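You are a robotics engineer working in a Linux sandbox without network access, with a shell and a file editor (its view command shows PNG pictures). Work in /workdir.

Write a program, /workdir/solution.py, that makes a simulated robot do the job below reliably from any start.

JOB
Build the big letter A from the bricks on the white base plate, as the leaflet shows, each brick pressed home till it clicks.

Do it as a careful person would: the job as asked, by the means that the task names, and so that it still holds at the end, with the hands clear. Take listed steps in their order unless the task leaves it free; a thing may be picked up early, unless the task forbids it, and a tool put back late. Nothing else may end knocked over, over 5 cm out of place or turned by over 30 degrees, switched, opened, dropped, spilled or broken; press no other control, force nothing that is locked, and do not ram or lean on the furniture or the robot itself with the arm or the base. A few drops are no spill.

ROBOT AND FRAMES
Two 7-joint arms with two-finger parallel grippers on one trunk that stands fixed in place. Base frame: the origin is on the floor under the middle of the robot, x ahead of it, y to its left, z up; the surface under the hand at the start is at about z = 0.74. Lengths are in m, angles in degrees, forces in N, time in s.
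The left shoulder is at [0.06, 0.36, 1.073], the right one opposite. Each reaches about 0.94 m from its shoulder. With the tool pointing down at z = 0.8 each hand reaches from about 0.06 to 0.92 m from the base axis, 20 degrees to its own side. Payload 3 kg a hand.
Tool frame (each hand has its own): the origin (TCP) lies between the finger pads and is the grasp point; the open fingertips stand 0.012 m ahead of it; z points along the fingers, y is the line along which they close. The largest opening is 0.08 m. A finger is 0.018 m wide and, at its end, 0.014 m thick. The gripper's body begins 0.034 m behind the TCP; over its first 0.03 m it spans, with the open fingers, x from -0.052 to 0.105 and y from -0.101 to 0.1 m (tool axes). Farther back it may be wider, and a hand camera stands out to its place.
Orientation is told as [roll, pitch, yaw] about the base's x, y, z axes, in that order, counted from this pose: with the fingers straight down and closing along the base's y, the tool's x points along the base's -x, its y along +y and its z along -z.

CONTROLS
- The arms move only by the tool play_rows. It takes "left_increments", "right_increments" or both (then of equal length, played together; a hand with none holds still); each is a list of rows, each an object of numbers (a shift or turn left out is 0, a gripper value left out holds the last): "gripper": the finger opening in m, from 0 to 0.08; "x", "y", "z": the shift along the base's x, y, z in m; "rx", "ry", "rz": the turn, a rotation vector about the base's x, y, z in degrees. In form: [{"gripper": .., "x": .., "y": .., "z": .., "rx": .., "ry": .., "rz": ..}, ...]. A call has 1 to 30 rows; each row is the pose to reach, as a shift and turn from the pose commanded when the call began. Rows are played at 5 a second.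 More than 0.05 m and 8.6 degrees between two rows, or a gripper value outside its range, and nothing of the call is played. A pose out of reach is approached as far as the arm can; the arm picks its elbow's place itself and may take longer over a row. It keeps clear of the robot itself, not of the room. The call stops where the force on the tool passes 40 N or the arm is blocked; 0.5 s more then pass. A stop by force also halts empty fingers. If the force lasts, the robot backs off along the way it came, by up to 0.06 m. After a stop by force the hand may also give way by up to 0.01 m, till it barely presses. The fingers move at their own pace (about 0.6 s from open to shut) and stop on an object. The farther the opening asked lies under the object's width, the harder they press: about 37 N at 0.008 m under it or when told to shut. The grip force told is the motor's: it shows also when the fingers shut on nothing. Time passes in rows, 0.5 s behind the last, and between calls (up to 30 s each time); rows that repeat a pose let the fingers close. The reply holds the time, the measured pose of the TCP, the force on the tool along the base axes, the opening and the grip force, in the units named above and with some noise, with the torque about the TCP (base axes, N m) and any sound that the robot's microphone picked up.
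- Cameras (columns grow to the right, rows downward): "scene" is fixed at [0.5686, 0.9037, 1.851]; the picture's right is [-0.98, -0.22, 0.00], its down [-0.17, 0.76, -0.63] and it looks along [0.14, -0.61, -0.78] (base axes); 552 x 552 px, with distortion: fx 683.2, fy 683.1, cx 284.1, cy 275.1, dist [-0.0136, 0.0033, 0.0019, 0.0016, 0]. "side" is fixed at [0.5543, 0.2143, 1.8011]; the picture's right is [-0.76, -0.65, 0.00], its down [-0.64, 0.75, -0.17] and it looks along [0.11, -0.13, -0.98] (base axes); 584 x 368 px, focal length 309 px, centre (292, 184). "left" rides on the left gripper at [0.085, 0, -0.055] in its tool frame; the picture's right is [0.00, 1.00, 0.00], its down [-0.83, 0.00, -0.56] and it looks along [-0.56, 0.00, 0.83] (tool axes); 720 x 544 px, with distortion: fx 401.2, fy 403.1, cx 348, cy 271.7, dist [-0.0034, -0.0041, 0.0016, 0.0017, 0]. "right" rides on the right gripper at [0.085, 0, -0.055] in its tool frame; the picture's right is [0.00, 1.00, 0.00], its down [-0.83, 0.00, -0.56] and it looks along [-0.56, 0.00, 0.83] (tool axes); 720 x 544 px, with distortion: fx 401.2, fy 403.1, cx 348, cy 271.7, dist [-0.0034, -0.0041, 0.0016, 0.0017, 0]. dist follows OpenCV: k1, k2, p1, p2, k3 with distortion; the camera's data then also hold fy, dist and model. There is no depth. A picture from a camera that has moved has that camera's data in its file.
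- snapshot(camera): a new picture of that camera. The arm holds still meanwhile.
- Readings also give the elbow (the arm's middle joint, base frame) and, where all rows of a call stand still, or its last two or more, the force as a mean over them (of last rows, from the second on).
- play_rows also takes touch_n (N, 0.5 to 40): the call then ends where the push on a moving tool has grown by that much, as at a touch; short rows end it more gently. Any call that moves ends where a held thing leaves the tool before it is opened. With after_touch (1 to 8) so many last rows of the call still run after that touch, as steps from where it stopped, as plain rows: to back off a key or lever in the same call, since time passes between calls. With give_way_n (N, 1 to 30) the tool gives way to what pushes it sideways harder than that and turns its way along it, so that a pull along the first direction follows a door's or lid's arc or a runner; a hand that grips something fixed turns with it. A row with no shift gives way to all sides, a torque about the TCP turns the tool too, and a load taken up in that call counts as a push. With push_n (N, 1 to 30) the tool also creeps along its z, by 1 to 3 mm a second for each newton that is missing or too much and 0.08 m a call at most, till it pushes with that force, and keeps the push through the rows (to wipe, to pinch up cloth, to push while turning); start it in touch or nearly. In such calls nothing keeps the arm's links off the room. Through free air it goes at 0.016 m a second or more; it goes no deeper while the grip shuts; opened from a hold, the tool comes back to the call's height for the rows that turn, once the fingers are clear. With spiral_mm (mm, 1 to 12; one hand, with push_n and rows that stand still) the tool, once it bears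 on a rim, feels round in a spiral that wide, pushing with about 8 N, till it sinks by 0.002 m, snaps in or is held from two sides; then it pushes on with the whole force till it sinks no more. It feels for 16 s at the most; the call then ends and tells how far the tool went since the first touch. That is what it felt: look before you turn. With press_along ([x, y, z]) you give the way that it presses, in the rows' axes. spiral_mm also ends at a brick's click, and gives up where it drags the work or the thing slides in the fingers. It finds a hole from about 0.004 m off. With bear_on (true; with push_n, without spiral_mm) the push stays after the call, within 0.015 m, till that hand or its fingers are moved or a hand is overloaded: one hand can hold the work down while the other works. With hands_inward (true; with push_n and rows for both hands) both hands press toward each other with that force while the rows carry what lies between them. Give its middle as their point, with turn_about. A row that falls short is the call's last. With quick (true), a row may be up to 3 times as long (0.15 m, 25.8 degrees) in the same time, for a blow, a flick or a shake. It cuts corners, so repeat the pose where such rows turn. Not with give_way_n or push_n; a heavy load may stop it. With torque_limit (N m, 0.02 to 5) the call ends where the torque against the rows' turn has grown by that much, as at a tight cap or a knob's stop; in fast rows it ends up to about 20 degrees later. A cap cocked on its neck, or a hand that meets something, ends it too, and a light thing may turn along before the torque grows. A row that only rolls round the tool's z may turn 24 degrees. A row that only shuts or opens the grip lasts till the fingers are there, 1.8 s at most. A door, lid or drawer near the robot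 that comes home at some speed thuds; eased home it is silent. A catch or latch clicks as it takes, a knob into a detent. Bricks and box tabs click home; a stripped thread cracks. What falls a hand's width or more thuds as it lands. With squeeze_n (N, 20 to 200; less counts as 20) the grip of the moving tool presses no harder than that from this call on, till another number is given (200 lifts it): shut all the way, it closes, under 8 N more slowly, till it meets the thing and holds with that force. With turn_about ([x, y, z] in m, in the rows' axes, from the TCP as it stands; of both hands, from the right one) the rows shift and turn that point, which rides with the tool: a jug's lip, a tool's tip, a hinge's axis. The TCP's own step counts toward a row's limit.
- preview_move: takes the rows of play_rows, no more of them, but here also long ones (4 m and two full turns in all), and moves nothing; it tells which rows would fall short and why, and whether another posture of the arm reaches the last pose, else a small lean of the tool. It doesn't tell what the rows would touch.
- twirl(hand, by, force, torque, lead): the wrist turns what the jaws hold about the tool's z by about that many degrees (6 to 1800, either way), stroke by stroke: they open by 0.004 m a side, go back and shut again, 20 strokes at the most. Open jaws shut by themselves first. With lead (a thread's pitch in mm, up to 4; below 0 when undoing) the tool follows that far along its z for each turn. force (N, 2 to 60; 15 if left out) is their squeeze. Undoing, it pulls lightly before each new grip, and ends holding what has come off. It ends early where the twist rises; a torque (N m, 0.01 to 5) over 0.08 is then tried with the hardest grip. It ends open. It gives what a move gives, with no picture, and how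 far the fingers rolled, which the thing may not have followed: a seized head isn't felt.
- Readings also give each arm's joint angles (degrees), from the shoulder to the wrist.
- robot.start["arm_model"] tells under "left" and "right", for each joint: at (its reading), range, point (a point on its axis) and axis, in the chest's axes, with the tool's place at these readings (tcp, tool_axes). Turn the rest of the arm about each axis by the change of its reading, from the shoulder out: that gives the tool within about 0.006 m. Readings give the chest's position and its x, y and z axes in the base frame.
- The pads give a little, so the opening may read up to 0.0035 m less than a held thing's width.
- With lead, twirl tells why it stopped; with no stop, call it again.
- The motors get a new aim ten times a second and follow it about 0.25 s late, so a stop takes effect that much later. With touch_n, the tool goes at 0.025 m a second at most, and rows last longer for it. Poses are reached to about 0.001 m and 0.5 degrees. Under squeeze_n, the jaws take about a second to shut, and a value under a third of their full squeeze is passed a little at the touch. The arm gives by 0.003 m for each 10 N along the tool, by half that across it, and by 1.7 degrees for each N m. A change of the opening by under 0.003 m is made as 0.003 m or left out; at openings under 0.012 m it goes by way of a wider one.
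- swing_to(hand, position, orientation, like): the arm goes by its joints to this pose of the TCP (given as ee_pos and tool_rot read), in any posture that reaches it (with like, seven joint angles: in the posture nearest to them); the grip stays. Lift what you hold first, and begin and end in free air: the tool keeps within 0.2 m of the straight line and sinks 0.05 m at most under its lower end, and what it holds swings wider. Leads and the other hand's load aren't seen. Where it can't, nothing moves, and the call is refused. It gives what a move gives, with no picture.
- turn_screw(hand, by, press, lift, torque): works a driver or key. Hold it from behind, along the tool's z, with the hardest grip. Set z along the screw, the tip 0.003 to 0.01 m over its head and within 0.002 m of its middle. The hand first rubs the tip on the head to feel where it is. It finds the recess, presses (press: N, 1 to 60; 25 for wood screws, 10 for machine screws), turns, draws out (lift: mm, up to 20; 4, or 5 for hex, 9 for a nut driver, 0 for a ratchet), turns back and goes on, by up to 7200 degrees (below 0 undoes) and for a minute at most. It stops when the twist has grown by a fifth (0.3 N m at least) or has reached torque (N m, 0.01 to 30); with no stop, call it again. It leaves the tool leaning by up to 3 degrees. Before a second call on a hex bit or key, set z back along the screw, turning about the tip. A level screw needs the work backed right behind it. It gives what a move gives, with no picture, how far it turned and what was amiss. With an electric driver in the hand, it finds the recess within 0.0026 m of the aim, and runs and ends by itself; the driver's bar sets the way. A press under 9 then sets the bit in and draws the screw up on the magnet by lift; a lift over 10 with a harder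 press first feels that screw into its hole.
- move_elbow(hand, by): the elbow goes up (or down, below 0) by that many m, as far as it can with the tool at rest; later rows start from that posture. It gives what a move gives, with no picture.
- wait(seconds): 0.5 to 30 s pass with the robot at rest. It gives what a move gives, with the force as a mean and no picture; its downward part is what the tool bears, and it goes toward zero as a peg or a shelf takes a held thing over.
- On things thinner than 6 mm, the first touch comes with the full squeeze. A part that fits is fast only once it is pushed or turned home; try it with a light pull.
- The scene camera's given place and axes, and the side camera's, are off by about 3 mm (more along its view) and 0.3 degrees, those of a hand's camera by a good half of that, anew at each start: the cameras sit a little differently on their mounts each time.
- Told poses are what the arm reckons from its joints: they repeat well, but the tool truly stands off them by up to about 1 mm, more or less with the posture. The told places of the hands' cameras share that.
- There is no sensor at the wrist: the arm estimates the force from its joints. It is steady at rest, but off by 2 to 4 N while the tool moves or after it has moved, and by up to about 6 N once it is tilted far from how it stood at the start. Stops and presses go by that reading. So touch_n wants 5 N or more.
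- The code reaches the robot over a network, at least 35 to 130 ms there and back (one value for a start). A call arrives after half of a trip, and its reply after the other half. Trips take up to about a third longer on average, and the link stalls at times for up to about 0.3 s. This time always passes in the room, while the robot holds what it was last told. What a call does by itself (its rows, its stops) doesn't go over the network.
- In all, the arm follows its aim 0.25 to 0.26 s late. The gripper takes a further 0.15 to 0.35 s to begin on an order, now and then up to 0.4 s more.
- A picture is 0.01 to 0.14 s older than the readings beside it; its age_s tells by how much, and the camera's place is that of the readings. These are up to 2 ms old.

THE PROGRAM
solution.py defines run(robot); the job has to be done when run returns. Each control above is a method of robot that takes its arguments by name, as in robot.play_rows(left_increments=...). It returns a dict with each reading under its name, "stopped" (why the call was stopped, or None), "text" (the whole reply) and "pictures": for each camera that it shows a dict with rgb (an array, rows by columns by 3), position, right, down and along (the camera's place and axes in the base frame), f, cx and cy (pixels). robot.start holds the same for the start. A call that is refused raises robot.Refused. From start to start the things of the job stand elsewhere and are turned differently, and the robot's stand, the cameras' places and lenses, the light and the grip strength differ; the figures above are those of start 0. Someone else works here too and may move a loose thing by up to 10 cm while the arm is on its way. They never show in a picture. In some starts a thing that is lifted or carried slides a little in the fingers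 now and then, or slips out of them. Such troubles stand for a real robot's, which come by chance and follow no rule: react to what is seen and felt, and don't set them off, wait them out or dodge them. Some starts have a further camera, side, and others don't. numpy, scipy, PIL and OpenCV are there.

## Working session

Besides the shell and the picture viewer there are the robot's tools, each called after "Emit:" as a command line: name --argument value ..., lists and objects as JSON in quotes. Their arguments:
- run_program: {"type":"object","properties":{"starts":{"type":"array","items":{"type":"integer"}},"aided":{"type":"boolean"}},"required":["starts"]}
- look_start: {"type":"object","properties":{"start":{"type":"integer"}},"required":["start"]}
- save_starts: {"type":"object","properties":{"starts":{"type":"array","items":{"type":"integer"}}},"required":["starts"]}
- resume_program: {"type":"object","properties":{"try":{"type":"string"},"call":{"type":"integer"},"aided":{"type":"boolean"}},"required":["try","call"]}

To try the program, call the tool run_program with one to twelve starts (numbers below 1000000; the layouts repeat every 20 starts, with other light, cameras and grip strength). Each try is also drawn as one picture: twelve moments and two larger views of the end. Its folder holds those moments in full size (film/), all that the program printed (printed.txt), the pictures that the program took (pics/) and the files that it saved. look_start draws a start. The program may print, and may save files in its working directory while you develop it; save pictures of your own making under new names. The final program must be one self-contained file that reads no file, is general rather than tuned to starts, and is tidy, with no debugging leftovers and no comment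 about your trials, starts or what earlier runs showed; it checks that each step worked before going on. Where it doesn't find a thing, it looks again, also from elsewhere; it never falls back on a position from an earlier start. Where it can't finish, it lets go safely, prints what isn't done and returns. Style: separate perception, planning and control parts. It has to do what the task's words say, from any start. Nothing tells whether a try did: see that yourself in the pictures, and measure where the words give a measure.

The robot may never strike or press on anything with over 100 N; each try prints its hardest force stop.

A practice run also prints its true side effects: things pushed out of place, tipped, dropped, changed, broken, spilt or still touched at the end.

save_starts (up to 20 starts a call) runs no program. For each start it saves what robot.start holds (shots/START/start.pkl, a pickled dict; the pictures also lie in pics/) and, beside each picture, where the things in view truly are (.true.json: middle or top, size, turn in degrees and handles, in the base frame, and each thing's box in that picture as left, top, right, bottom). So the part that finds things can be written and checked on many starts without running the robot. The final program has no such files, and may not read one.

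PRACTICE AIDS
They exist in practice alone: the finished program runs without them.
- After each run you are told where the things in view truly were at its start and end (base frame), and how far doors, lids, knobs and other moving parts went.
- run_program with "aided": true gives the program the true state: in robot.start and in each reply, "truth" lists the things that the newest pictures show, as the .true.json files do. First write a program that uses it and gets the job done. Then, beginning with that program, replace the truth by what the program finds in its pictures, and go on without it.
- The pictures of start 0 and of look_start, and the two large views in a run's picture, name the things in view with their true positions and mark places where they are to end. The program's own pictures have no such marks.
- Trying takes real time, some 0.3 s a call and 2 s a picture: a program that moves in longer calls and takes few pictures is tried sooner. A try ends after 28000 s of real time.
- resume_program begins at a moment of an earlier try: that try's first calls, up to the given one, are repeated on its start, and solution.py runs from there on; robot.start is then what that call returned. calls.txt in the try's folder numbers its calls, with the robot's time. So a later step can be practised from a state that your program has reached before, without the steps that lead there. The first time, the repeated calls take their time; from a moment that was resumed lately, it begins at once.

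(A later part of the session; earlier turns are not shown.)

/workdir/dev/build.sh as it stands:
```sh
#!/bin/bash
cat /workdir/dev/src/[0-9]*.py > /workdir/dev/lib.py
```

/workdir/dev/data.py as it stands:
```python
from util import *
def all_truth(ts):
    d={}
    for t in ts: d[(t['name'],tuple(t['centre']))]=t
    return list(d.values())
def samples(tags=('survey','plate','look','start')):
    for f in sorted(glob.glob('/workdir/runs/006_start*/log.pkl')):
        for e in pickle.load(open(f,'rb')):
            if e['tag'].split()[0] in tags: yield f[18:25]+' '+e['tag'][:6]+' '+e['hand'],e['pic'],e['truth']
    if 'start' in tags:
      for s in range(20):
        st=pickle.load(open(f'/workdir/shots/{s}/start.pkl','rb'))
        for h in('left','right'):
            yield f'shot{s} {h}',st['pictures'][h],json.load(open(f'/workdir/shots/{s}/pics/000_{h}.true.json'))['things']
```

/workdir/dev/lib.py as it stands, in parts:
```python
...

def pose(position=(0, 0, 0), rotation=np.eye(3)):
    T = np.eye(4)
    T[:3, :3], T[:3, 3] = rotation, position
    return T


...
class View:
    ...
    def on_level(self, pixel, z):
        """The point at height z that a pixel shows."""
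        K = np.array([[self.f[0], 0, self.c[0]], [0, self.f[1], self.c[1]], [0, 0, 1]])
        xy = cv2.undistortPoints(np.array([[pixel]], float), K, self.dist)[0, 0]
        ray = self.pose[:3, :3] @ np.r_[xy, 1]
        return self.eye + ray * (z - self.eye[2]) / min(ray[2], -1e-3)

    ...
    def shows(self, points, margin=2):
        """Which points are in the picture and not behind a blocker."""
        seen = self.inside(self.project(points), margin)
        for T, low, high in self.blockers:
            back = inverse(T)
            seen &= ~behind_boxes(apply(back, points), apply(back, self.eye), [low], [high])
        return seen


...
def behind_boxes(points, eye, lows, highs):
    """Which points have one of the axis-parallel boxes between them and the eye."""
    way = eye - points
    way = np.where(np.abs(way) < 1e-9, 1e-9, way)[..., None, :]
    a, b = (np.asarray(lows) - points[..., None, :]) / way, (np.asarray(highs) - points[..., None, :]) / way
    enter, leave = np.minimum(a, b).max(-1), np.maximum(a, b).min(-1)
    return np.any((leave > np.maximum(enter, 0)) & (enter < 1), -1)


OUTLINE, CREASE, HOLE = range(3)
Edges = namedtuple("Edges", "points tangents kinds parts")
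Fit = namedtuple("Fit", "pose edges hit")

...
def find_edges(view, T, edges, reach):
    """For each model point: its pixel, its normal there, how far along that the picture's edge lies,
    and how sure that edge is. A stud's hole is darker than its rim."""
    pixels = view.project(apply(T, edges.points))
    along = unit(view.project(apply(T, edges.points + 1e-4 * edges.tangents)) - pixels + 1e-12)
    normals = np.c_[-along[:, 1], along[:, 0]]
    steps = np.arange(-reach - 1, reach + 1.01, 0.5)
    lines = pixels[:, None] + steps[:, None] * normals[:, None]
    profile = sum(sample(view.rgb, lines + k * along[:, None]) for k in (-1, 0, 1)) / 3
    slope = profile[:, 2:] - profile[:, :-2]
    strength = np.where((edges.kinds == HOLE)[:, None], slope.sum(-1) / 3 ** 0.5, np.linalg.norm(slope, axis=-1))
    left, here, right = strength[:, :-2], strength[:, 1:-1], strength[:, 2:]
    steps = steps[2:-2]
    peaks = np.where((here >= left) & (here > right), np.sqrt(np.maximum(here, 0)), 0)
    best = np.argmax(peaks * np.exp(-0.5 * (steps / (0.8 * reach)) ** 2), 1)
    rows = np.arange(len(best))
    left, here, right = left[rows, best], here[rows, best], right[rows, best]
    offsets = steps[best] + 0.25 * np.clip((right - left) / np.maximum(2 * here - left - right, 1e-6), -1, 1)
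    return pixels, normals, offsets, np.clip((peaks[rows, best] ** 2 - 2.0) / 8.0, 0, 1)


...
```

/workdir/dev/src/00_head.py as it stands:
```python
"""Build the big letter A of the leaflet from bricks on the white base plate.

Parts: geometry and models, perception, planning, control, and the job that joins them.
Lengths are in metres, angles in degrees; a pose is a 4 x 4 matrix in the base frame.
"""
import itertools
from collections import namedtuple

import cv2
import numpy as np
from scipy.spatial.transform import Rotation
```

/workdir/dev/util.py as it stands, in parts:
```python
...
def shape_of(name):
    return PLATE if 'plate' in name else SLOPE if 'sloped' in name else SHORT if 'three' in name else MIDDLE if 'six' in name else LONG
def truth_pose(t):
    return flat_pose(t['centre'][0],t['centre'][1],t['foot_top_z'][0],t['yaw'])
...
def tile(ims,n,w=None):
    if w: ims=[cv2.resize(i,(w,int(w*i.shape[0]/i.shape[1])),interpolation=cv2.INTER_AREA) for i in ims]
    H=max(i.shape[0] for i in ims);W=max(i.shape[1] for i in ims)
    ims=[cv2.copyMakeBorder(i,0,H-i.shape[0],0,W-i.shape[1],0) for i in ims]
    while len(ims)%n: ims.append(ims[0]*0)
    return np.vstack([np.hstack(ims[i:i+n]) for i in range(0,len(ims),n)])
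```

Emit:
resume_program --try "005_start15" --call 172 --aided true

```text
start 15: the program ran to its end; ended at 335 s after 46 calls; force stops 0; side effects: none; picture: runs/007_start15/film.png
truly, at the start (base frame, m): white base plate middle [0.569, -0.073, 0.745], turned 177.0 degrees; blue two-by-three brick middle [0.58, -0.332, 0.757], turned -70.0 degrees; blue two-by-three brick middle [0.485, -0.23, 0.757], turned -91.0 degrees; orange two-by-three brick middle [0.524, -0.407, 0.757], turned -175.0 degrees; orange two-by-three brick middle [0.44, 0.369, 0.757], turned -96.0 degrees; red two-by-three brick middle [0.474, -0.312, 0.757], turned -99.0 degrees; red two-by-three brick middle [0.568, -0.242, 0.757], turned -91.0 degrees; green two-by-three brick middle [0.518, 0.202, 0.757], turned -87.0 degrees; green two-by-three brick middle [0.437, 0.287, 0.757], turned -87.0 degrees; yellow two-by-ten brick middle [0.606, 0.312, 0.757], turned -93.0 degrees; blue two-by-three brick middle [0.521, 0.283, 0.757], turned -92.0 degrees; blue two-by-three brick middle [0.524, 0.365, 0.757], turned -90.0 degrees; orange two-by-three brick middle [0.63, -0.415, 0.757], turned -104.0 degrees; orange two-by-three brick middle [0.463, -0.393, 0.757], turned -97.0 degrees; pink two-by-six brick middle [0.647, -0.286, 0.757], turned -101.0 degrees; pink two-by-two sloped brick middle [0.434, 0.205, 0.757], turned -87.0 degrees
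truly, at the end (base frame, m): white base plate middle [0.574, -0.071, 0.745], turned 177.0 degrees; blue two-by-three brick middle [0.502, -0.068, 0.758], turned 177.0 degrees; blue two-by-three brick middle [0.485, -0.23, 0.757], turned -91.0 degrees; orange two-by-three brick middle [0.502, -0.068, 0.777], turned 177.0 degrees; orange two-by-three brick middle [0.442, 0.368, 0.757], turned -96.0 degrees; red two-by-three brick middle [0.539, -0.103, 0.774], turned -118.0 degrees; red two-by-three brick middle [0.63, -0.074, 0.796], turned 177.0 degrees; green two-by-three brick middle [0.517, -0.068, 0.801], turned -1.0 degrees; green two-by-three brick middle [0.63, -0.074, 0.816], turned -3.0 degrees; yellow two-by-ten brick middle [0.56, 0.315, 0.757], turned -92.0 degrees; blue two-by-three brick middle [0.646, -0.075, 0.758], turned -3.0 degrees; blue two-by-three brick middle [0.526, 0.364, 0.757], turned -90.0 degrees; orange two-by-three brick middle [0.646, -0.075, 0.777], turned 177.0 degrees; orange two-by-three brick middle [0.463, -0.393, 0.757], turned -97.0 degrees; pink two-by-six brick middle [0.647, -0.286, 0.757], turned -101.0 degrees; pink two-by-two sloped brick middle [0.436, 0.204, 0.757], turned -87.0 degrees
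[ 0.574  -0.0709  0.8817] [ 0.2 -0.1 -2.7] [ 0.4499 -0.4214  0.9998]
pitch 0
    265.9 [0.7651, 0.3594, 0.7524] [0.0, 0.0, -89.9] [-1.1, 1.0, 1.2] [-0.29, -0.16, 0.07] 0.0316 None stopped in row 8 (left hand): the force on the tool changed 
pitch 45
    276.4 [0.7651, 0.3598, 0.7551] [-0.1, 45.1, -90.1] [-2.1, 1.7, -0.1] [-0.08, -0.29, -0.02] 0.0316 None stopped in row 28 (left hand): the force on the tool changed
pitch 60
    287.9 [0.7654, 0.3608, 0.7622] [-0.3, 59.8, -90.3] [-2.4, 1.5, -1.1] [0.03, -0.29, -0.05] 0.0316 None stopped in row 25 (left hand): the force on the tool changed
pitch 75
    300.0 [0.7692, 0.3597, 0.795] [3.1, 74.5, -87.1] [-2.1, 0.8, -2.0] [0.05, -0.24, 0.02] 0.0316 None stopped in row 20 (left hand): the arm was blocked (forearm 
pitch -25
    312.2 [0.7647, 0.3603, 0.7549] [0.1, -25.0, -90.2] [0.5, 1.0, 0.3] [-0.27, 0.18, 0.1] 0.0316 None stopped in row 28 (left hand): the force on the tool changed
pitch -35
    323.2 [0.765, 0.3605, 0.7553] [-0.1, -34.8, -89.8] [-1.0, 0.1, 1.6] [-0.12, 0.09, 0.03] 0.0316 None stopped in row 27 (left hand): the force on the tool changed
pitch -45
    333.5 [0.7657, 0.3597, 0.7739] [0.1, -44.6, -89.6] [-0.5, -0.4, 1.2] [-0.22, 0.1, 0.13] 0.0316 None stopped in row 22 (left hand): the force on the tool changed
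```

```bash
cd /workdir
ls runs/007_start15/pics | tail -20; cd dev; python - <<'E'
from util import *
fs=sorted(glob.glob('../runs/007_start15/pics/*left.png'))[-4:-1]
print(fs)
cv2.imwrite('a.png',tile([cv2.imread(f) for f in fs[1:]],2))
E
```

```text
201_left.json
201_left.png
203_left.json
203_left.png
205_left.json
205_left.png
207_left.json
207_left.png
210_left.json
210_left.png
227_scene.json
227_scene.png
245_scene.json
245_scene.png
['../runs/007_start15/pics/203_left.png', '../runs/007_start15/pics/205_left.png', '../runs/007_start15/pics/207_left.png']
```

View /workdir/dev/a.png

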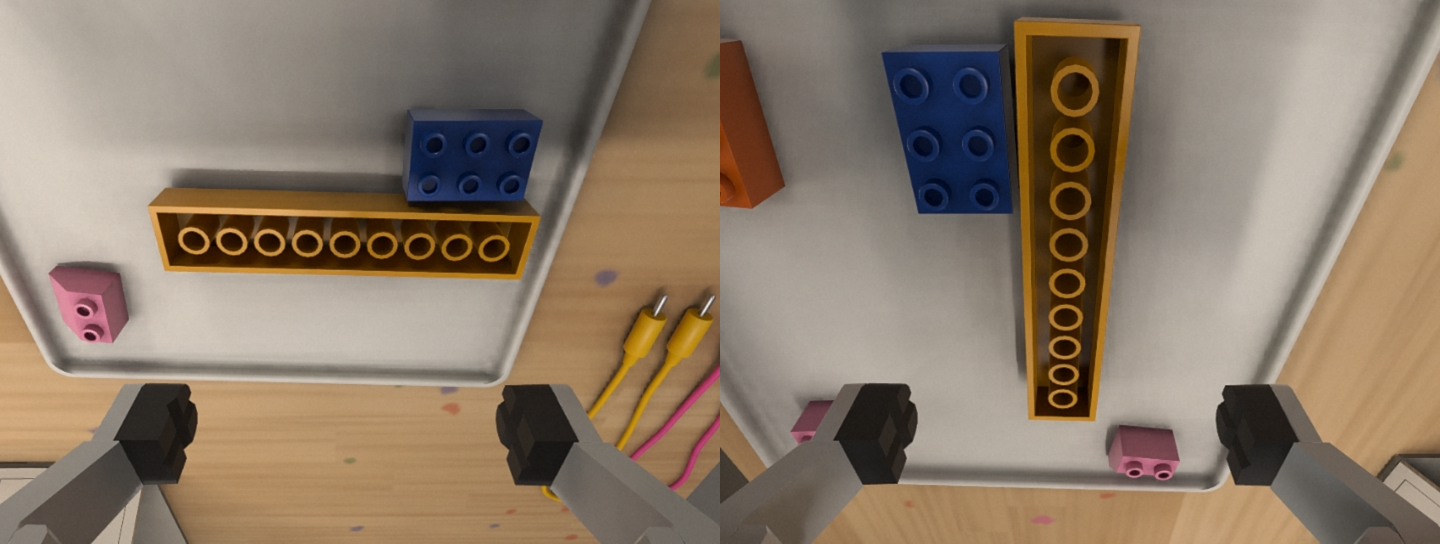

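```bash
cd /workdir/dev; cp -r src src_old; cat > src/10_geo.py <<'E'

# ============================================================ geometry and models

PITCH, BRICK_H, PLATE_H = 0.016, 0.0192, 0.0064
STUD_H, STUD_R, HOLE_R = 0.0042, 0.0047, 0.0028
WALL, TUBE_R = 0.0028, 0.0048
SEAM = 0.0002          # by which a body's side stands back from the stud grid
SLOPE_TOE = 0.0071     # height of a sloped brick's low end
TABLE_Z = 0.74
X, Y, Z = np.eye(3)


def pose(position=(0, 0, 0), rotation=np.eye(3)):
    T = np.eye(4)
    T[:3, :3], T[:3, 3] = rotation, position
    return T


def turn(axis, angle):
    return Rotation.from_rotvec(np.asarray(axis, float) * angle, degrees=True).as_matrix()


def flat_pose(x, y, z, yaw):
    return pose((x, y, z), turn(Z, yaw))


def shifted(T, shift):
    return pose(T[:3, 3] + shift, T[:3, :3])


def nudged(T, change, pivot):
    """T shifted and turned (degrees) about a point of its own, in the base's axes."""
    R = turn(change[3:], 1.0)
    point = apply(T, pivot)
    return pose(point + change[:3] + R @ (T[:3, 3] - point), R @ T[:3, :3])


def inverse(T):
    return pose(-T[:3, :3].T @ T[:3, 3], T[:3, :3].T)


def apply(T, points):
    return np.asarray(points, float) @ T[:3, :3].T + T[:3, 3]


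def rotvec(R):
    return Rotation.from_matrix(R).as_rotvec(degrees=True)


def distance(A, B):
    return np.linalg.norm(A[:3, 3] - B[:3, 3])


def angle_between(A, B):
    return np.degrees(np.arccos(np.clip((np.trace(A[:3, :3].T @ B[:3, :3]) - 1) / 2, -1, 1)))


def heading(v):
    return np.degrees(np.arctan2(v[1], v[0]))


def wrap(angle):
    return (angle + 180) % 360 - 180


def unit(v):
    return v / np.linalg.norm(v, axis=-1, keepdims=True)


def tilt_of(T):
    return np.degrees(np.arccos(np.clip(T[2, 2], -1, 1)))


def swing(a, b):
    """The shortest turn that takes the direction a to the direction b."""
    return Rotation.align_vectors([b], [a])[0].as_matrix()


def grid(*axes):
    return np.array(list(itertools.product(*axes)), float)


Box = namedtuple("Box", "pose low high")


def corners_of(box):
    return apply(box.pose, grid(*zip(box.low, box.high)))


OUTLINE, CREASE, HOLE = range(3)    # kinds of edges; a HOLE has its darker side on the left


class Shape:
    """A brick or the plate: a prism with studs. Its origin is the middle of its underside,
    x runs along its length; a sloped brick has its studs at -x and falls towards +x."""

    def __init__(self, name, columns, rows, height, sloped=False):
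        a, b = columns * PITCH / 2 - SEAM, rows * PITCH / 2 - SEAM
        self.name, self.sloped = name, sloped
        self.low, self.high = np.array([-a, -b, 0.0]), np.array([a, b, height])
        self.centre = (self.low + self.high) / 2
        top = [(a, SLOPE_TOE), (0.0, height)] if sloped else [(a, height)]
        profile = np.array([(-a, 0.0), (a, 0.0), *top, (-a, height)])
        xs, ys = ((np.arange(n) - (n - 1) / 2) * PITCH for n in (columns, rows))
        self.studs = grid(xs[:1] if sloped else xs, ys, [height + STUD_H])
        self.tubes = grid(xs[1:] - PITCH / 2, [0], [0])
        self.edges = []     # two ends, and the normals of the two faces that meet there
        sides = unit(np.roll(profile, -1, 0) - profile)
        normals = np.c_[sides[:, 1], 0 * sides[:, 0], -sides[:, 0]]
        for i, (x, z) in enumerate(profile):
            x2, z2 = profile[(i + 1) % len(profile)]
            self.edges.append(np.array([(x, -b, z), (x, b, z), normals[i - 1], normals[i]]))
            self.edges += [np.array([(x, s * b, z), (x2, s * b, z2), normals[i], s * Y]) for s in (-1, 1)]
        ring = np.array([turn(Z, angle) @ X for angle in range(0, 360, 45)])
        points = np.vstack([[(x, y, z) for x, z in profile for y in (-b, b)],
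                            (self.studs[:, None] + STUD_R * ring).reshape(-1, 3)])
        self.hull = points[ConvexHull(points).vertices]
        self.bases = [-Z, Y, -Y, -X, normals[2]] if sloped else [-Z, Z, Y, X]   # the faces it can lie on
        self.turns = [np.eye(4)] if sloped else [np.eye(4), flat_pose(0, 0, 0, 180)]   # these leave it the same

    def box(self, T):
        return Box(T, self.low, self.high + STUD_H * Z)

    def resting(self, rotation, point):
        """The pose with that rotation, its middle above the point and its lowest corner level with it."""
        middle, lowest = rotation @ self.centre, (self.hull @ rotation[2]).min()
        return pose(point - np.array([middle[0], middle[1], lowest]), rotation)


PLATE = Shape("base plate", 14, 6, PLATE_H)
SHORT, MIDDLE, LONG = (Shape(f"2x{n}", n, 2, BRICK_H) for n in (3, 6, 10))
SLOPE = Shape("sloped 2x2", 2, 2, BRICK_H, sloped=True)

Kind = namedtuple("Kind", "colour shape")


class Brick:
    """A brick of some kind with its pose."""

    def __init__(self, kind, T):
        self.kind, self.shape, self.pose = kind, kind.shape, T
        self.name = f"{kind.colour} {kind.shape.name} brick"
        self.box, self.middle = self.shape.box(T), apply(T, self.shape.centre)
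        self.foot = apply(T, self.shape.hull)[:, 2].min()

    def carried(self, T):
        return Brick(self.kind, T @ self.pose)


# The leaflet's layers from the plate up: colour, shape, and the bricks' middles in studs from the plate's middle.
LAYERS = [("blue", SHORT, (-4.5, 4.5)), ("orange", SHORT, (-4.5, 4.5)), ("red", SHORT, (-3.5, 3.5)),
          ("green", SHORT, (-3.5, 3.5)), ("yellow", LONG, (0,)), ("blue", SHORT, (-2.5, 2.5)),
          ("orange", SHORT, (-2.5, 2.5)), ("pink", MIDDLE, (0,)), ("pink", SLOPE, (-1, 1))]
LETTER = [Brick(Kind(colour, shape), flat_pose(x * PITCH, 0, PLATE_H + level * BRICK_H, 180 * (x < 0)))
          for level, (colour, shape, xs) in enumerate(LAYERS) for x in xs]
KINDS = list(dict.fromkeys(brick.kind for brick in LETTER))

DOWN = np.diag([-1.0, 1.0, -1.0])      # the tool's axes with the fingers straight down
CAMERA_MOUNT = pose((0.085, 0, -0.055), turn(Z, 90) @ turn(X, -34.2))
FINGERTIP, WIDE_OPEN = 0.0124, 0.08


def finger_boxes(tool, opening):
    """The two fingertips and the two shanks."""
    h = opening / 2
    return [Box(tool @ side, np.array(low), np.array(high))
            for low, high in (((-0.009, h, -0.012), (0.009, h + 0.0145, FINGERTIP)),
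                              ((-0.011, h + 0.004, -0.036), (0.011, h + 0.027, -0.012)))
            for side in SHORT.turns]


def hand_boxes(tool, opening):
    """The fingers, the gripper's body, the box on its back, the camera and the wrist."""
    return finger_boxes(tool, opening) + [Box(tool, np.array(low), np.array(high)) for low, high in (
        ((-0.028, -0.101, -0.11), (0.028, 0.101, -0.034)), ((-0.052, -0.035, -0.10), (0, 0.035, -0.0455)),
        ((0, -0.03, -0.10), (0.105, 0.03, -0.056)), ((-0.05, -0.05, -0.26), (0.05, 0.05, -0.11)))]

E
sed -i 's/^from scipy.spatial.transform import Rotation/from scipy.spatial import ConvexHull\nfrom scipy.spatial.transform import Rotation/' src/00_head.py
cat > src/20_view.py <<'E'

# ============================================================ perception: pictures and edge models

# Hue from, hue to and least saturation of each brick colour, once white is white.
COLOURS = {"pink": (-55, -12, 0.16), "red": (-12, 8, 0.25), "orange": (8, 27, 0.45),
           "yellow": (30, 48, 0.56), "green": (105, 170, 0.15), "blue": (205, 250, 0.22)}


class View:
    """One picture with its camera. offset: where the camera truly stands from its told place."""

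    def __init__(self, picture, offset=np.zeros(3), white=np.ones(3)):
        u, _, vt = np.linalg.svd(np.array([picture[k] for k in ("right", "down", "along")], float).T)
        told = pose(picture["position"], u @ vt)
        self.tool = told @ inverse(CAMERA_MOUNT)
        self.pose = shifted(told, self.tool[:3, :3] @ offset)
        self.eye = self.pose[:3, 3]
        self.f = np.array([picture["f"], picture.get("fy", picture["f"])], float)
        self.c = np.array([picture["cx"], picture["cy"]], float)
        self.dist = np.array(picture.get("dist", np.zeros(5)), float)
        self.rgb = cv2.GaussianBlur(np.asarray(picture["rgb"], np.float32), (0, 0), 0.7)
        self.size = np.array(self.rgb.shape[1::-1])
        hsv = cv2.cvtColor(cv2.GaussianBlur(self.rgb, (0, 0), 0.8) / white.astype(np.float32), cv2.COLOR_RGB2HSV)
        self.hue, self.saturation = (hsv[..., 0] + 70) % 360 - 70, hsv[..., 1]
        self.masks = {colour: (self.hue >= first) & (self.hue < last) & (self.saturation > least)
                      for colour, (first, last, least) in COLOURS.items()}
        self.blockers = []      # boxes that hide what lies behind them

    def project(self, points):
        p = (np.asarray(points, float) - self.eye) @ self.pose[:3, :3]
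        x, y = np.moveaxis(np.clip(p[..., :2] / np.maximum(p[..., 2:], 1e-4), -2, 2), -1, 0)
        k1, k2, p1, p2, k3 = self.dist
        r2 = x * x + y * y
        radial = 1 + r2 * (k1 + r2 * (k2 + r2 * k3))
        return np.stack([x * radial + 2 * p1 * x * y + p2 * (r2 + 2 * x * x),
                         y * radial + p1 * (r2 + 2 * y * y) + 2 * p2 * x * y], -1) * self.f + self.c

    def on_level(self, pixel, z):
        """The point at height z that a pixel shows."""
        K = np.array([[self.f[0], 0, self.c[0]], [0, self.f[1], self.c[1]], [0, 0, 1]])
        xy = cv2.undistortPoints(np.array([[pixel]], float), K, self.dist)[0, 0]
        ray = self.pose[:3, :3] @ np.r_[xy, 1]
        return self.eye + ray * (z - self.eye[2]) / min(ray[2], -1e-3)

    def pixel_size(self, point):
        return np.linalg.norm(point - self.eye) / self.f[0]

    def shows(self, points, margin=3):
        """Which points are in the picture and not behind a blocker."""
        pixels = self.project(points)
        seen = np.all((pixels >= margin) & (pixels <= self.size - 1 - margin), -1)
        for T, low, high in self.blockers:
            back = inverse(T)
            seen[seen] = ~behind_boxes(apply(back, points[seen]), apply(back, self.eye), [low], [high])
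        return seen

    def silhouette(self, bodies, margin=0):
        """The mask of the pixels that convex bodies cover, each given by its corners."""
        mask = np.zeros(self.hue.shape, np.uint8)
        for corners in bodies:
            cv2.fillConvexPoly(mask, cv2.convexHull(np.round(self.project(corners)).astype(np.int32)), 1)
        return cv2.dilate(mask, np.ones((2 * margin + 1,) * 2, np.uint8)) > 0

    def without(self, boxes):
        """The same picture with further blockers."""
        other = copy.copy(self)
        other.blockers = self.blockers + list(boxes)
        return other


def sample(image, pixels):
    """The image's values at a two-dimensional array of pixels; 0 outside it."""
    return cv2.remap(image, pixels.astype(np.float32), None, cv2.INTER_LINEAR)


def behind_boxes(points, eye, lows, highs):
    """Which points have one of the axis-parallel boxes between them and the eye."""
    way = eye - points
    way = np.where(np.abs(way) < 1e-9, 1e-9, way)[..., None, :]
    a, b = (np.asarray(lows) - points[..., None, :]) / way, (np.asarray(highs) - points[..., None, :]) / way
    enter, leave = np.minimum(a, b).max(-1), np.maximum(a, b).min(-1)
    return np.any((leave > np.maximum(enter, 0)) & (enter < 1), -1)


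Edges = namedtuple("Edges", "points tangents kinds parts")


def line_points(a, b, step, kind):
    n = max(2, int(np.linalg.norm(b - a) / step))
    return a + (np.arange(n)[:, None] + 0.5) / n * (b - a), np.tile(unit(b - a), (n, 1)), kind


def hole_points(centres, radius, step, way):
    n = int(np.clip(2 * np.pi * radius / step, 8, 16))
    c, s = np.cos(np.arange(n) * 2 * np.pi / n), np.sin(np.arange(n) * 2 * np.pi / n)
    return ((centres[:, None] + radius * np.c_[c, s, 0 * c]).reshape(-1, 3),
            np.tile(way * np.c_[-s, c, 0 * c], (len(centres), 1)), HOLE)


class Assembly:
    """The edge model of shapes that are joined square to each other; the first one gives its frame."""

    def __init__(self, shape, bricks=()):
        self.parts = [(shape, np.eye(4))] + [(brick.shape, brick.pose) for brick in bricks]
        self.pivot = shape.centre

    def edges(self, view, T):
        """Points on the edges that a view shows of it at the pose T."""
        eye = apply(inverse(T), view.eye)
        found, solids = [], []
        for index, (shape, place) in enumerate(self.parts):
            local_eye = apply(inverse(place), eye)
            step = 4 * view.pixel_size(apply(T @ place, shape.centre))
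            pieces = [hole_points(shape.studs[unit(local_eye - shape.studs)[:, 2] > 0.25], HOLE_R, step, 1),
                      hole_points(shape.tubes[unit(local_eye - shape.tubes)[:, 2] < -0.25], TUBE_R, step, -1)]
            for a, b, *normals in shape.edges:
                facing = [n @ unit(local_eye - a) > 0.03 for n in normals]
                if any(facing):
                    pieces.append(line_points(a, b, step, CREASE if all(facing) else OUTLINE))
            found += [(apply(place, p), t @ place[:3, :3].T, np.full(len(p), kind), np.full(len(p), index))
                      for p, t, kind in pieces]
            solids.append(apply(place, [shape.low, shape.high * (0 if shape.sloped else 1, 1, 1)]))
        points, tangents, kinds, owners = (np.concatenate(column) for column in zip(*found))
        keep = view.shows(apply(T, points))
        keep[keep] = ~behind_boxes(points[keep], eye, np.min(solids, 1) + 3e-4, np.max(solids, 1) - 3e-4)
        studs = np.vstack([apply(place, shape.studs) for shape, place in self.parts])
        body = keep & (kinds != HOLE)
        keep[body] = ~behind_boxes(points[body], eye, studs - (STUD_R, STUD_R, STUD_H), studs + (STUD_R, STUD_R, 0))
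        return Edges(points[keep], tangents[keep], kinds[keep], owners[keep])


class Pads:
    """The edge model of the wide open fingers' black pads, in the tool's frame."""
    pivot = np.zeros(3)
    BORDERS = np.array([[(7.75, 50.1, 10.4), (7.75, 43.0, 10.4)], [(7.75, 50.1, -6.1), (7.75, 50.1, 10.4)],
                        [(-7.8, 47.9, -6.1), (7.75, 47.9, -6.1)], [(-7.8, 43.0, -6.1), (-7.8, 47.9, -6.1)]]) / 1000

    def edges(self, view, T):
        lines = np.vstack([self.BORDERS, self.BORDERS[:, ::-1] * (1, -1, 1)])
        points = np.vstack([np.linspace(a, b, 16)[2:-2] for a, b in lines])
        tangents = np.repeat(unit(lines[:, 1] - lines[:, 0]), 12, 0)
        return Edges(points, tangents, np.full(len(points), HOLE), np.zeros(len(points), int))


def trace(view, T, edges):
    """The model points' pixels, and the edges' directions and normals there."""
    pixels = view.project(apply(T, edges.points))
    along = unit(view.project(apply(T, edges.points + 1e-4 * edges.tangents)) - pixels + 1e-12)
    return pixels, along, np.c_[-along[:, 1], along[:, 0]]


def contrast(step, is_hole):
    return np.where(is_hole, step.sum(-1) / 3 ** 0.5, np.linalg.norm(step, axis=-1))


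def best_guess(view, model, T, guesses, blur):
    """Of poses near T, the one that lays the model's edges on the most contrast."""
    edges = model.edges(view, T)
    if len(edges.points) < 12:
        return T
    edges = Edges(*(column[::1 + len(column) // 500] for column in edges))
    normals = trace(view, T, edges)[2]
    image = cv2.GaussianBlur(np.log(view.rgb + 15), (0, 0), blur / 2)
    pixels = view.project(np.array([apply(guess, edges.points) for guess in guesses]))
    steps = sample(image, pixels + blur * normals) - sample(image, pixels - blur * normals)
    return guesses[np.argmax(np.tanh(contrast(steps, edges.kinds == HOLE) / 0.35).mean(1))]


def find_edges(view, T, edges, reach):
    """For each model point: its pixel, its normal there, how far along that the picture's edge lies,
    and how sure that edge is."""
    pixels, along, normals = trace(view, T, edges)
    steps = np.arange(-reach - 1, reach + 1.01, 0.5)
    lines = pixels[:, None] + steps[:, None] * normals[:, None]
    profile = sum(sample(view.rgb, np.clip(lines + k * along[:, None], 0, view.size - 1)) for k in (-1, 0, 1)) / 3
    strength = contrast(profile[:, 2:] - profile[:, :-2], (edges.kinds == HOLE)[:, None])
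    left, here, right = strength[:, :-2], strength[:, 1:-1], strength[:, 2:]
    steps = steps[2:-2]
    peaks = np.where((here >= left) & (here > right), np.sqrt(np.maximum(here, 0)), 0)
    best = np.argmax(peaks * np.exp(-0.5 * (steps / (0.8 * reach)) ** 2), 1)
    rows = np.arange(len(best))
    left, here, right = left[rows, best], here[rows, best], right[rows, best]
    offsets = steps[best] + 0.25 * np.clip((right - left) / np.maximum(2 * here - left - right, 1e-6), -1, 1)
    return pixels, normals, offsets, np.clip((peaks[rows, best] ** 2 - 2.0) / 8.0, 0, 1)


class Fit(namedtuple("Fit", "pose edges hit")):
    """A model's pose, its points in view, and which of them lie on an edge of the picture."""

    def share(self, chosen=True, unseen=0.0):
        """The share of the chosen points that hit; `unseen` if too few of them are in view."""
        hits = self.hit[np.broadcast_to(chosen, self.hit.shape)]
        return hits.mean() if len(hits) >= 16 else unseen


def refine(view, model, T, slack, reaches=(5, 4, 3, 2, 2, 2)):
    """Fit a model's edges to a picture, from the pose T on. slack: how far T may be off
    (three shifts, three turns about the base's axes). reaches: how many pixels each round searches."""
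    scale = np.r_[[1e-3] * 3, [1.0] * 3]
    prior = 1 / np.r_[np.asarray(slack) / scale, 0.02 if isinstance(model, Pads) else 0.5] ** 2
    start, change = T, np.zeros(7)      # the last number is by how many pixels the holes look wider
    for i, reach in enumerate(reaches):
        if i % 3 == 0:
            edges = model.edges(view, T)
        if len(edges.points) < 12:
            return Fit(T, edges, np.zeros(len(edges.points), bool))
        pixels, normals, offsets, sure = find_edges(view, T, edges, reach)
        moves = [view.project(apply(nudged(T, d / 100, model.pivot), edges.points)) - pixels for d in np.diag(scale)]
        J = np.c_[100 * np.sum(moves * normals, -1).T, edges.kinds == HOLE]
        offsets = offsets - J[:, 6] * change[6]
        step = np.zeros(7)
        for width in (0.5 * reach, 0.35 * reach, 0.25 * reach):
            weights = sure / (1 + ((offsets - J @ step) / width) ** 2) ** 2
            step = np.linalg.solve(J.T * weights @ J + np.diag(prior), J.T @ (weights * offsets) - prior * change)
        change += step
        T = nudged(start, change[:6] * scale, model.pivot)
    return Fit(T, edges, (np.abs(offsets - J @ step) < 0.9) & (sure > 0.2))

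E
sed -i 's/^import itertools/import copy\nimport itertools/' src/00_head.py
cat > src/30_find.py <<'E'

# ============================================================ perception: finding things

def camera_offset(view):
    """Where a hand's camera truly stands from its told place, from the look of the open pads; None if unclear."""
    shifts = grid(np.arange(-7, 7.1), np.arange(-6, 6.1), np.arange(-6, 6.1, 1.5)) / 1000
    guess = best_guess(view, Pads(), view.tool, [shifted(view.tool, view.pose[:3, :3] @ s) for s in shifts], 3)
    fit = refine(view, Pads(), guess, [0.005] * 3 + [0.01] * 3, (4, 3, 2, 2))
    return -(inverse(view.tool) @ fit.pose)[:3, 3] if fit.share() > 0.7 else None


def white_of(view):
    """The colour that the bright, nearly grey things (trays, plate, leaflet) have in a picture."""
    rgb = view.rgb[::3, ::3].reshape(-1, 3)
    rgb = rgb[(rgb.max(1) < 250) & (rgb.min(1) > 0.75 * np.median(rgb))]
    red, blue = np.log(rgb[:, 0] / rgb[:, 1]), np.log(rgb[:, 2] / rgb[:, 1])
    grey = rgb[(np.abs(red - 0.025) < 0.11) & (np.abs(blue + 0.05) < 0.11)]
    return np.median(grey / grey[:, 1:2], 0) if len(grey) > 300 else np.ones(3)


def upright(shape):
    return headings(shape, [-Z])


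def fallen(shape):
    return headings(shape, shape.bases[1:])


def leaning(shape):
    """Rotations of a brick that lies partly on something."""
    near = [swing(Z, base) @ turn(Z, way) @ turn(X, angle) @ Z
            for base in shape.bases for angle, step in ((14, 90), (30, 45)) for way in range(0, 360, step)]
    return headings(shape, near, 1.5)


def headings(shape, bases, coarse=1.0):
    """Rotations that lay a shape on one of these faces, all round, in steps that move its end by 4 mm."""
    count = int(2 * np.pi * np.linalg.norm(shape.high[:2]) / 0.004 / coarse)
    yaws = Rotation.from_euler("z", np.arange(count) * 2 * np.pi / count).as_matrix()
    return [R for base in bases
            for R in yaws[:count // len(shape.turns) if abs(base[2]) == 1 else count] @ swing(base, -Z)]


def silhouette_guesses(view, votes, blob, shape, rotations, count):
    """The poses on the table at which a shape's outline covers the most votes about a blob (a pixel box)."""
    left, top, width, height = blob
    floor = TABLE_Z + 0.004
    spot = view.on_level((left + width / 2, top + height / 2), floor + 0.012) - 0.012 * Z
    zoom = min(1.0, view.pixel_size(spot) / 0.0016)
    origin = np.array([left, top]) - 0.03 / view.pixel_size(spot)
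    size = ((np.array([width, height]) + 0.06 / view.pixel_size(spot)) * zoom).astype(int)
    patch = cv2.warpAffine(cv2.GaussianBlur(votes, (0, 0), 0.4 / zoom), np.c_[np.eye(2), -origin] * zoom, size)
    scored = []
    for R in rotations:
        T = shape.resting(R, spot)
        outline = (view.project(apply(T, shape.hull)) - origin) * zoom
        corner = outline.min(0)
        template = np.zeros(np.ceil(outline.max(0) - corner + 1).astype(int)[::-1], np.float32)
        if np.all(template.shape[::-1] < size):
            cv2.fillConvexPoly(template, cv2.convexHull(np.round(8 * (outline - corner)).astype(np.int32)), 1, shift=3)
            _, score, _, at = cv2.minMaxLoc(cv2.matchTemplate(patch, template, cv2.TM_CCORR))
            scored.append((score / zoom ** 2, T, (at - corner) / zoom))
    guesses = []
    for score, T, shift in sorted(scored, key=lambda entry: -entry[0]):
        if len(guesses) < count and score > 0 and all(angle_between(T, other) > 14 for _, other in guesses):
            middle = apply(T, shape.centre)
            guesses.append((score, shifted(T, view.on_level(view.project(middle) + shift, middle[2]) - middle)))
    return guesses


def fit_brick(view, kind, T, lean=3.0):
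    """Fit a brick near the pose T. Returns it with a grade; above 0 the picture truly shows it there."""
    reach = np.clip(0.003 / view.pixel_size(T[:3, 3]), 4, 9)
    slack = (0.01, 0.01, 0.004, lean, lean, 10)
    fit = refine(view, Assembly(kind.shape), T, slack, (reach, reach, 0.7 * reach, 3, 2, 2))
    brick = Brick(kind, fit.pose)
    outline = apply(fit.pose, kind.shape.hull)
    inside = view.silhouette([outline]) & ~view.silhouette([corners_of(box) for box in view.blockers])
    holes = fit.edges.kinds == HOLE
    grade = min(fit.share(~holes) - 0.5, fit.share(holes, unseen=fit.share() - 0.1) - 0.55)
    plausible = (view.shows(outline).mean() > 0.4 and inside.sum() > 150 and -0.012 < brick.foot - TABLE_Z < 0.04
                 and view.masks[kind.colour][inside].mean() > 0.6)
    return brick, grade if plausible else -1.0


def find_bricks(view, known, kinds=KINDS, attitudes=upright):
    """The loose bricks that a picture shows besides the known ones, lying in one of these attitudes."""
    coloured = np.any(list(view.masks.values()), 0)
    hidden = coloured | view.silhouette([corners_of(box) for box in view.blockers])
    found = []
    for colour in dict.fromkeys(kind.colour for kind in kinds):
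        untried = np.ones_like(hidden)
        while True:
            same = [apply(brick.pose, brick.shape.hull) for brick in known + found if brick.kind.colour == colour]
            mask = view.masks[colour] & ~view.silhouette(same, 3)
            blob = largest_blob(view, mask & untried)
            if blob is None:
                break
            votes = np.where(mask, 1.0, np.where(hidden, -0.2, -1.0)).astype(np.float32)
            box = cv2.boundingRect(blob.astype(np.uint8))
            guesses = [(score, kind, T) for kind in kinds if kind.colour == colour for score, T in
                       silhouette_guesses(view, votes, box, kind.shape, attitudes(kind.shape), GUESSES[attitudes])]
            least = 0.6 * max([score for score, _, _ in guesses], default=0)
            fits = [fit_brick(view, kind, T, 3.0 if attitudes is upright else 10.0)
                    for score, kind, T in guesses if score >= least]
            brick, grade = max(fits, key=lambda entry: entry[1], default=(None, 0))
            if grade > 0 and all(np.linalg.norm(brick.middle - other.middle) > 0.015 for other in known + found):
                found.append(brick)
            else:
                untried &= ~blob
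    return found


GUESSES = {upright: 4, fallen: 10, leaning: 30}


def largest_blob(view, mask):
    """The largest patch of a mask that is big and thick enough for a brick on the table, or None."""
    mask = cv2.morphologyEx(mask.astype(np.uint8), cv2.MORPH_CLOSE, np.ones((3, 3), np.uint8)) & mask | mask
    count, labels, stats, middles = cv2.connectedComponentsWithStats(
        cv2.morphologyEx(mask.astype(np.uint8), cv2.MORPH_OPEN, np.ones((5, 5), np.uint8)))
    for i in 1 + np.argsort(-stats[1:, cv2.CC_STAT_AREA]):
        spot = view.on_level(middles[i], TABLE_Z)
        area = stats[i, cv2.CC_STAT_AREA] * view.pixel_size(spot) ** 2
        if unit(spot - view.eye)[2] < -0.4 and 0.0003 < area < 0.03:
            return labels == i
    return None


def fit_build(view, built, T, span=0.006):
    """Fit the plate and the bricks on it, from a pose that is off by `span` at most; None if they aren't there."""
    model = Assembly(PLATE, built)
    step = 3 * view.pixel_size(T[:3, 3])
    shifts = np.arange(-span, span + step / 2, step)
    nearest = apply(inverse(T), view.on_level(view.c, TABLE_Z)).clip(PLATE.low, PLATE.high)
    guesses = [nudged(T, change, nearest) for change in grid(shifts, shifts, [0], [0], [0], np.arange(-3, 3.1))]
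    fit = refine(view, model, best_guess(view, model, T, guesses, 2), (0.01, 0.01, 0.003, 0.5, 0.5, 5))
    plate, holes = fit.edges.parts == 0, fit.edges.kinds == HOLE
    shares = fit.share(), fit.share(plate & (fit.edges.kinds == OUTLINE), 1.0), fit.share(~plate, 1.0), fit.share(holes, 1.0)
    return fit if min(shares) > 0.5 and fit.hit.sum() > 120 else None


def find_build(view, built):
    """Look for the plate with the bricks on it anywhere in a picture; None if it isn't there."""
    cell = 0.003
    xs, ys = np.arange(0.25, 1.0, cell), np.arange(-0.5, 0.5, cell)
    points = np.stack([*np.meshgrid(xs, ys), np.full((len(ys), len(xs)), TABLE_Z + PLATE_H)], -1)
    pale = np.clip((0.14 - view.saturation) / 0.05, -1, 1)
    pale[np.any(list(view.masks.values()), 0) | view.silhouette([corners_of(box) for box in view.blockers])] = 0
    votes = sample(cv2.blur(pale, (3, 3)), view.project(points))
    offsets = np.stack(np.meshgrid(*[np.arange(-45, 46) * cell] * 2), -1)
    yaws, scores = np.arange(0, 180, 3), []
    for yaw in yaws:
        outside = (np.abs(offsets @ turn(Z, yaw)[:2, :2]) - PLATE.high[:2]).max(-1)
        inner, ring = outside < 0, (outside >= 0) & (outside < 0.012)
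        scores.append(cv2.filter2D(votes, -1, (inner / inner.sum() - ring / ring.sum()).astype(np.float32)))
    best, yaw_at = np.max(scores, 0), yaws[np.argmax(scores, 0)]
    for _ in range(5):
        at = np.unravel_index(best.argmax(), best.shape)
        guess = flat_pose(*points[at][:2], TABLE_Z, yaw_at[at])
        fits = [fit_build(view, built, guess @ half @ pose(studs * PITCH * X), 0.008)
                for half in PLATE.turns[:1 + bool(built)] for studs in (0, -1, 1)]
        if any(fits):
            return max(filter(None, fits), key=lambda fit: fit.share())
        best[np.linalg.norm(points - points[at], axis=-1) < 0.04] = -2
    return None


def fit_held(view, held):
    """The held brick in the tool's frame as the picture shows it, from where it should be; None if unclear.
    Between the pads it can slide along them and swivel about the closing line."""
    model, expected = Assembly(held.shape), view.tool @ held.pose
    x, y, z = view.tool[:3, :3].T
    grip = apply(inverse(held.pose), np.zeros(3))
    fits = []
    for span, swivels in ((0.003, [0]), (0.014, np.arange(-45, 45.1, 3))):
        shifts = np.arange(-span, span + 1e-6, 0.001 if len(swivels) == 1 else 0.002)
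        for swivel in swivels:
            T = nudged(expected, np.r_[0, 0, 0, swivel * y], grip)
            T = best_guess(view, model, T, [shifted(T, a * x + b * z) for a, b in grid(shifts, shifts)], 4)
            fits.append(refine(view, model, T, [0.003] * 3 + [2] * 3, (6, 4, 3, 2, 2, 2)))
        fit = max(fits, key=lambda fit: fit.share())
        if fit.share() > 0.55 and fit.share(fit.edges.kinds == HOLE, 1.0) > 0.5:
            return Brick(held.kind, inverse(view.tool) @ fit.pose)
    return None

E
./build.sh; cat >> util.py <<'E'
def kind_of(name): return Kind(name.split()[0],shape_of(name))
def mkview(pic,w=0.08,cal=None):
    if cal is None:
        v=View(pic); o=camera_offset(v); cal=(o if o is not None else np.zeros(3),white_of(v))
    v=View(pic,*cal); v.blockers=[Box(T,l-.002,h+.002) for T,l,h in finger_boxes(v.tool,w)]
    return v
def drawb(view,bricks,f=1):
    im=cv2.resize(np.clip(view.rgb[:,:,::-1],0,255).astype(np.uint8),None,fx=f,fy=f,interpolation=cv2.INTER_CUBIC)
    for b in bricks:
        e=Assembly(b.shape).edges(view,b.pose)
        for p in (view.project(apply(b.pose,e.points))+0.5)*f-0.5: cv2.circle(im,tuple(np.round(p*16).astype(int)),12,(0,255,0),-1,cv2.LINE_AA,4)
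    return im
E
cat > t8.py <<'E'
from data import *
import time
tags=sys.argv[1].split(',')
cals={};ims=[];E=[]
for name,pic,truth in samples(tags):
    t0=time.time()
    key=name.split()[0]+name.split()[-1]
    if key not in cals:
        v=View(pic); cals[key]=(camera_offset(v),white_of(v))
    v=mkview(pic,cal=cals[key]); t1=time.time()
    F=find_bricks(v,[]); t2=time.time()
    miss=[];extra=list(F)
    for t in truth:
        if 'brick' not in t['name']: continue
        b=Brick(kind_of(t['name']),truth_pose(t)); vis=v.shows(apply(b.pose,b.shape.hull)).mean()
        m=[f for f in F if f.kind==b.kind and np.linalg.norm(f.middle-b.middle)<0.015]
        if m:
            extra.remove(m[0]); a=min(angle_between(m[0].pose@h,b.pose) for h in b.shape.turns)
            E.append(np.r_[(m[0].middle-b.middle)*1e3,a])
            if a>6: miss.append(('ANG',b.name,round(a)))
        elif vis>.7: miss.append((b.name,v.project(b.middle).round(),round(vis,2)))
    extra=[(e.name,e.middle) for e in extra if e.shape is not SLOPE or e.middle[1]<0]
    if miss or extra:
        print(name,len(F),'%.1f %.1f'%(t1-t0,t2-t1),miss,extra); ims.append(drawb(v,F))
print(len(E),np.mean(E,0),np.std(E,0),np.abs(E).max(0))
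if ims: cv2.imwrite('a.png',tile(ims[:6],3,600))
E
time python t8.py survey,look
```

```text
start20 survey right 6 0.1 0.4 [('red 2x3 brick', array([441., 344.]), np.float64(1.0)), ('orange 2x3 brick', array([368., 330.]), np.float64(1.0))] []
start20 look p left 3 0.0 0.3 [('ANG', 'green 2x3 brick', 90)] []
start20 look y left 3 0.0 0.3 [('yellow 2x10 brick', array([349., 258.]), np.float64(0.8))] []
start21 survey right 6 0.1 0.4 [('blue 2x3 brick', array([438., 301.]), np.float64(1.0)), ('orange 2x3 brick', array([345., 301.]), np.float64(1.0))] []
start21 look y left 3 0.0 0.3 [('yellow 2x10 brick', array([351., 262.]), np.float64(1.0))] []
start22 survey right 7 0.1 0.6 [('blue 2x3 brick', array([350., 244.]), np.float64(1.0))] []
start23 survey left 7 0.1 0.6 [('green 2x3 brick', array([346., 290.]), np.float64(1.0))] []
start23 survey right 7 0.1 0.6 [('red 2x3 brick', array([444., 270.]), np.float64(1.0))] []
start24 survey left 6 0.1 0.6 [('green 2x3 brick', array([308., 322.]), np.float64(1.0)), ('blue 2x3 brick', array([383., 307.]), np.float64(1.0))] []
start24 survey right 7 0.1 0.5 [('red 2x3 brick', array([405., 288.]), np.float64(1.0))] []
start24 look b left 6 0.0 0.5 [('yellow 2x10 brick', array([533., 360.]), np.float64(0.8))] []
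start25 survey left 5 0.1 0.5 [('green 2x3 brick', array([273., 254.]), np.float64(1.0)), ('yellow 2x10 brick', array([399., 299.]), np.float64(1.0)), ('blue 2x3 brick', array([349., 231.]), np.float64(1.0))] []
start25 survey right 7 0.1 0.5 [('pink 2x6 brick', array([366., 282.]), np.float64(1.0))] []
start26 survey right 6 0.1 0.4 [('blue 2x3 brick', array([452., 296.]), np.float64(1.0)), ('red 2x3 brick', array([374., 291.]), np.float64(1.0))] []
start27 survey left 7 0.1 0.5 [('blue 2x3 brick', array([319., 315.]), np.float64(1.0))] []
start27 survey right 5 0.1 0.6 [('blue 2x3 brick', array([293., 308.]), np.float64(1.0)), ('blue 2x3 brick', array([383., 245.]), np.float64(1.0)), ('red 2x3 brick', array([368., 321.]), np.float64(1.0))] []
start27 look o left 6 0.0 0.4 [('ANG', 'green 2x3 brick', 87)] []
start27 look o right 4 0.0 0.4 [('red 2x3 brick', array([209., 487.]), np.float64(0.75))] []
start28 survey left 7 0.1 0.6 [('green 2x3 brick', array([324., 281.]), np.float64(1.0))] []
start28 survey right 6 0.1 0.5 [('blue 2x3 brick', array([365., 306.]), np.float64(1.0)), ('red 2x3 brick', array([443., 299.]), np.float64(1.0))] []
start28 look b left 6 0.0 0.4 [('yellow 2x10 brick', array([527., 363.]), np.float64(0.8))] []
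start29 survey left 7 0.1 0.6 [('green 2x3 brick', array([347., 311.]), np.float64(1.0))] []
start29 survey right 6 0.1 0.4 [('blue 2x3 brick', array([374., 293.]), np.float64(1.0)), ('red 2x3 brick', array([444., 298.]), np.float64(1.0))] []
start29 look b right 4 0.0 0.3 [('ANG', 'blue 2x3 brick', 90)] []
232 [ 0.28 -0.33 -1.02  1.99] [1.67 1.49 0.76 9.97] [14.24  8.73  3.26 89.74]
real	0m23.620s
user	0m23.253s
sys	0m0.563s
```

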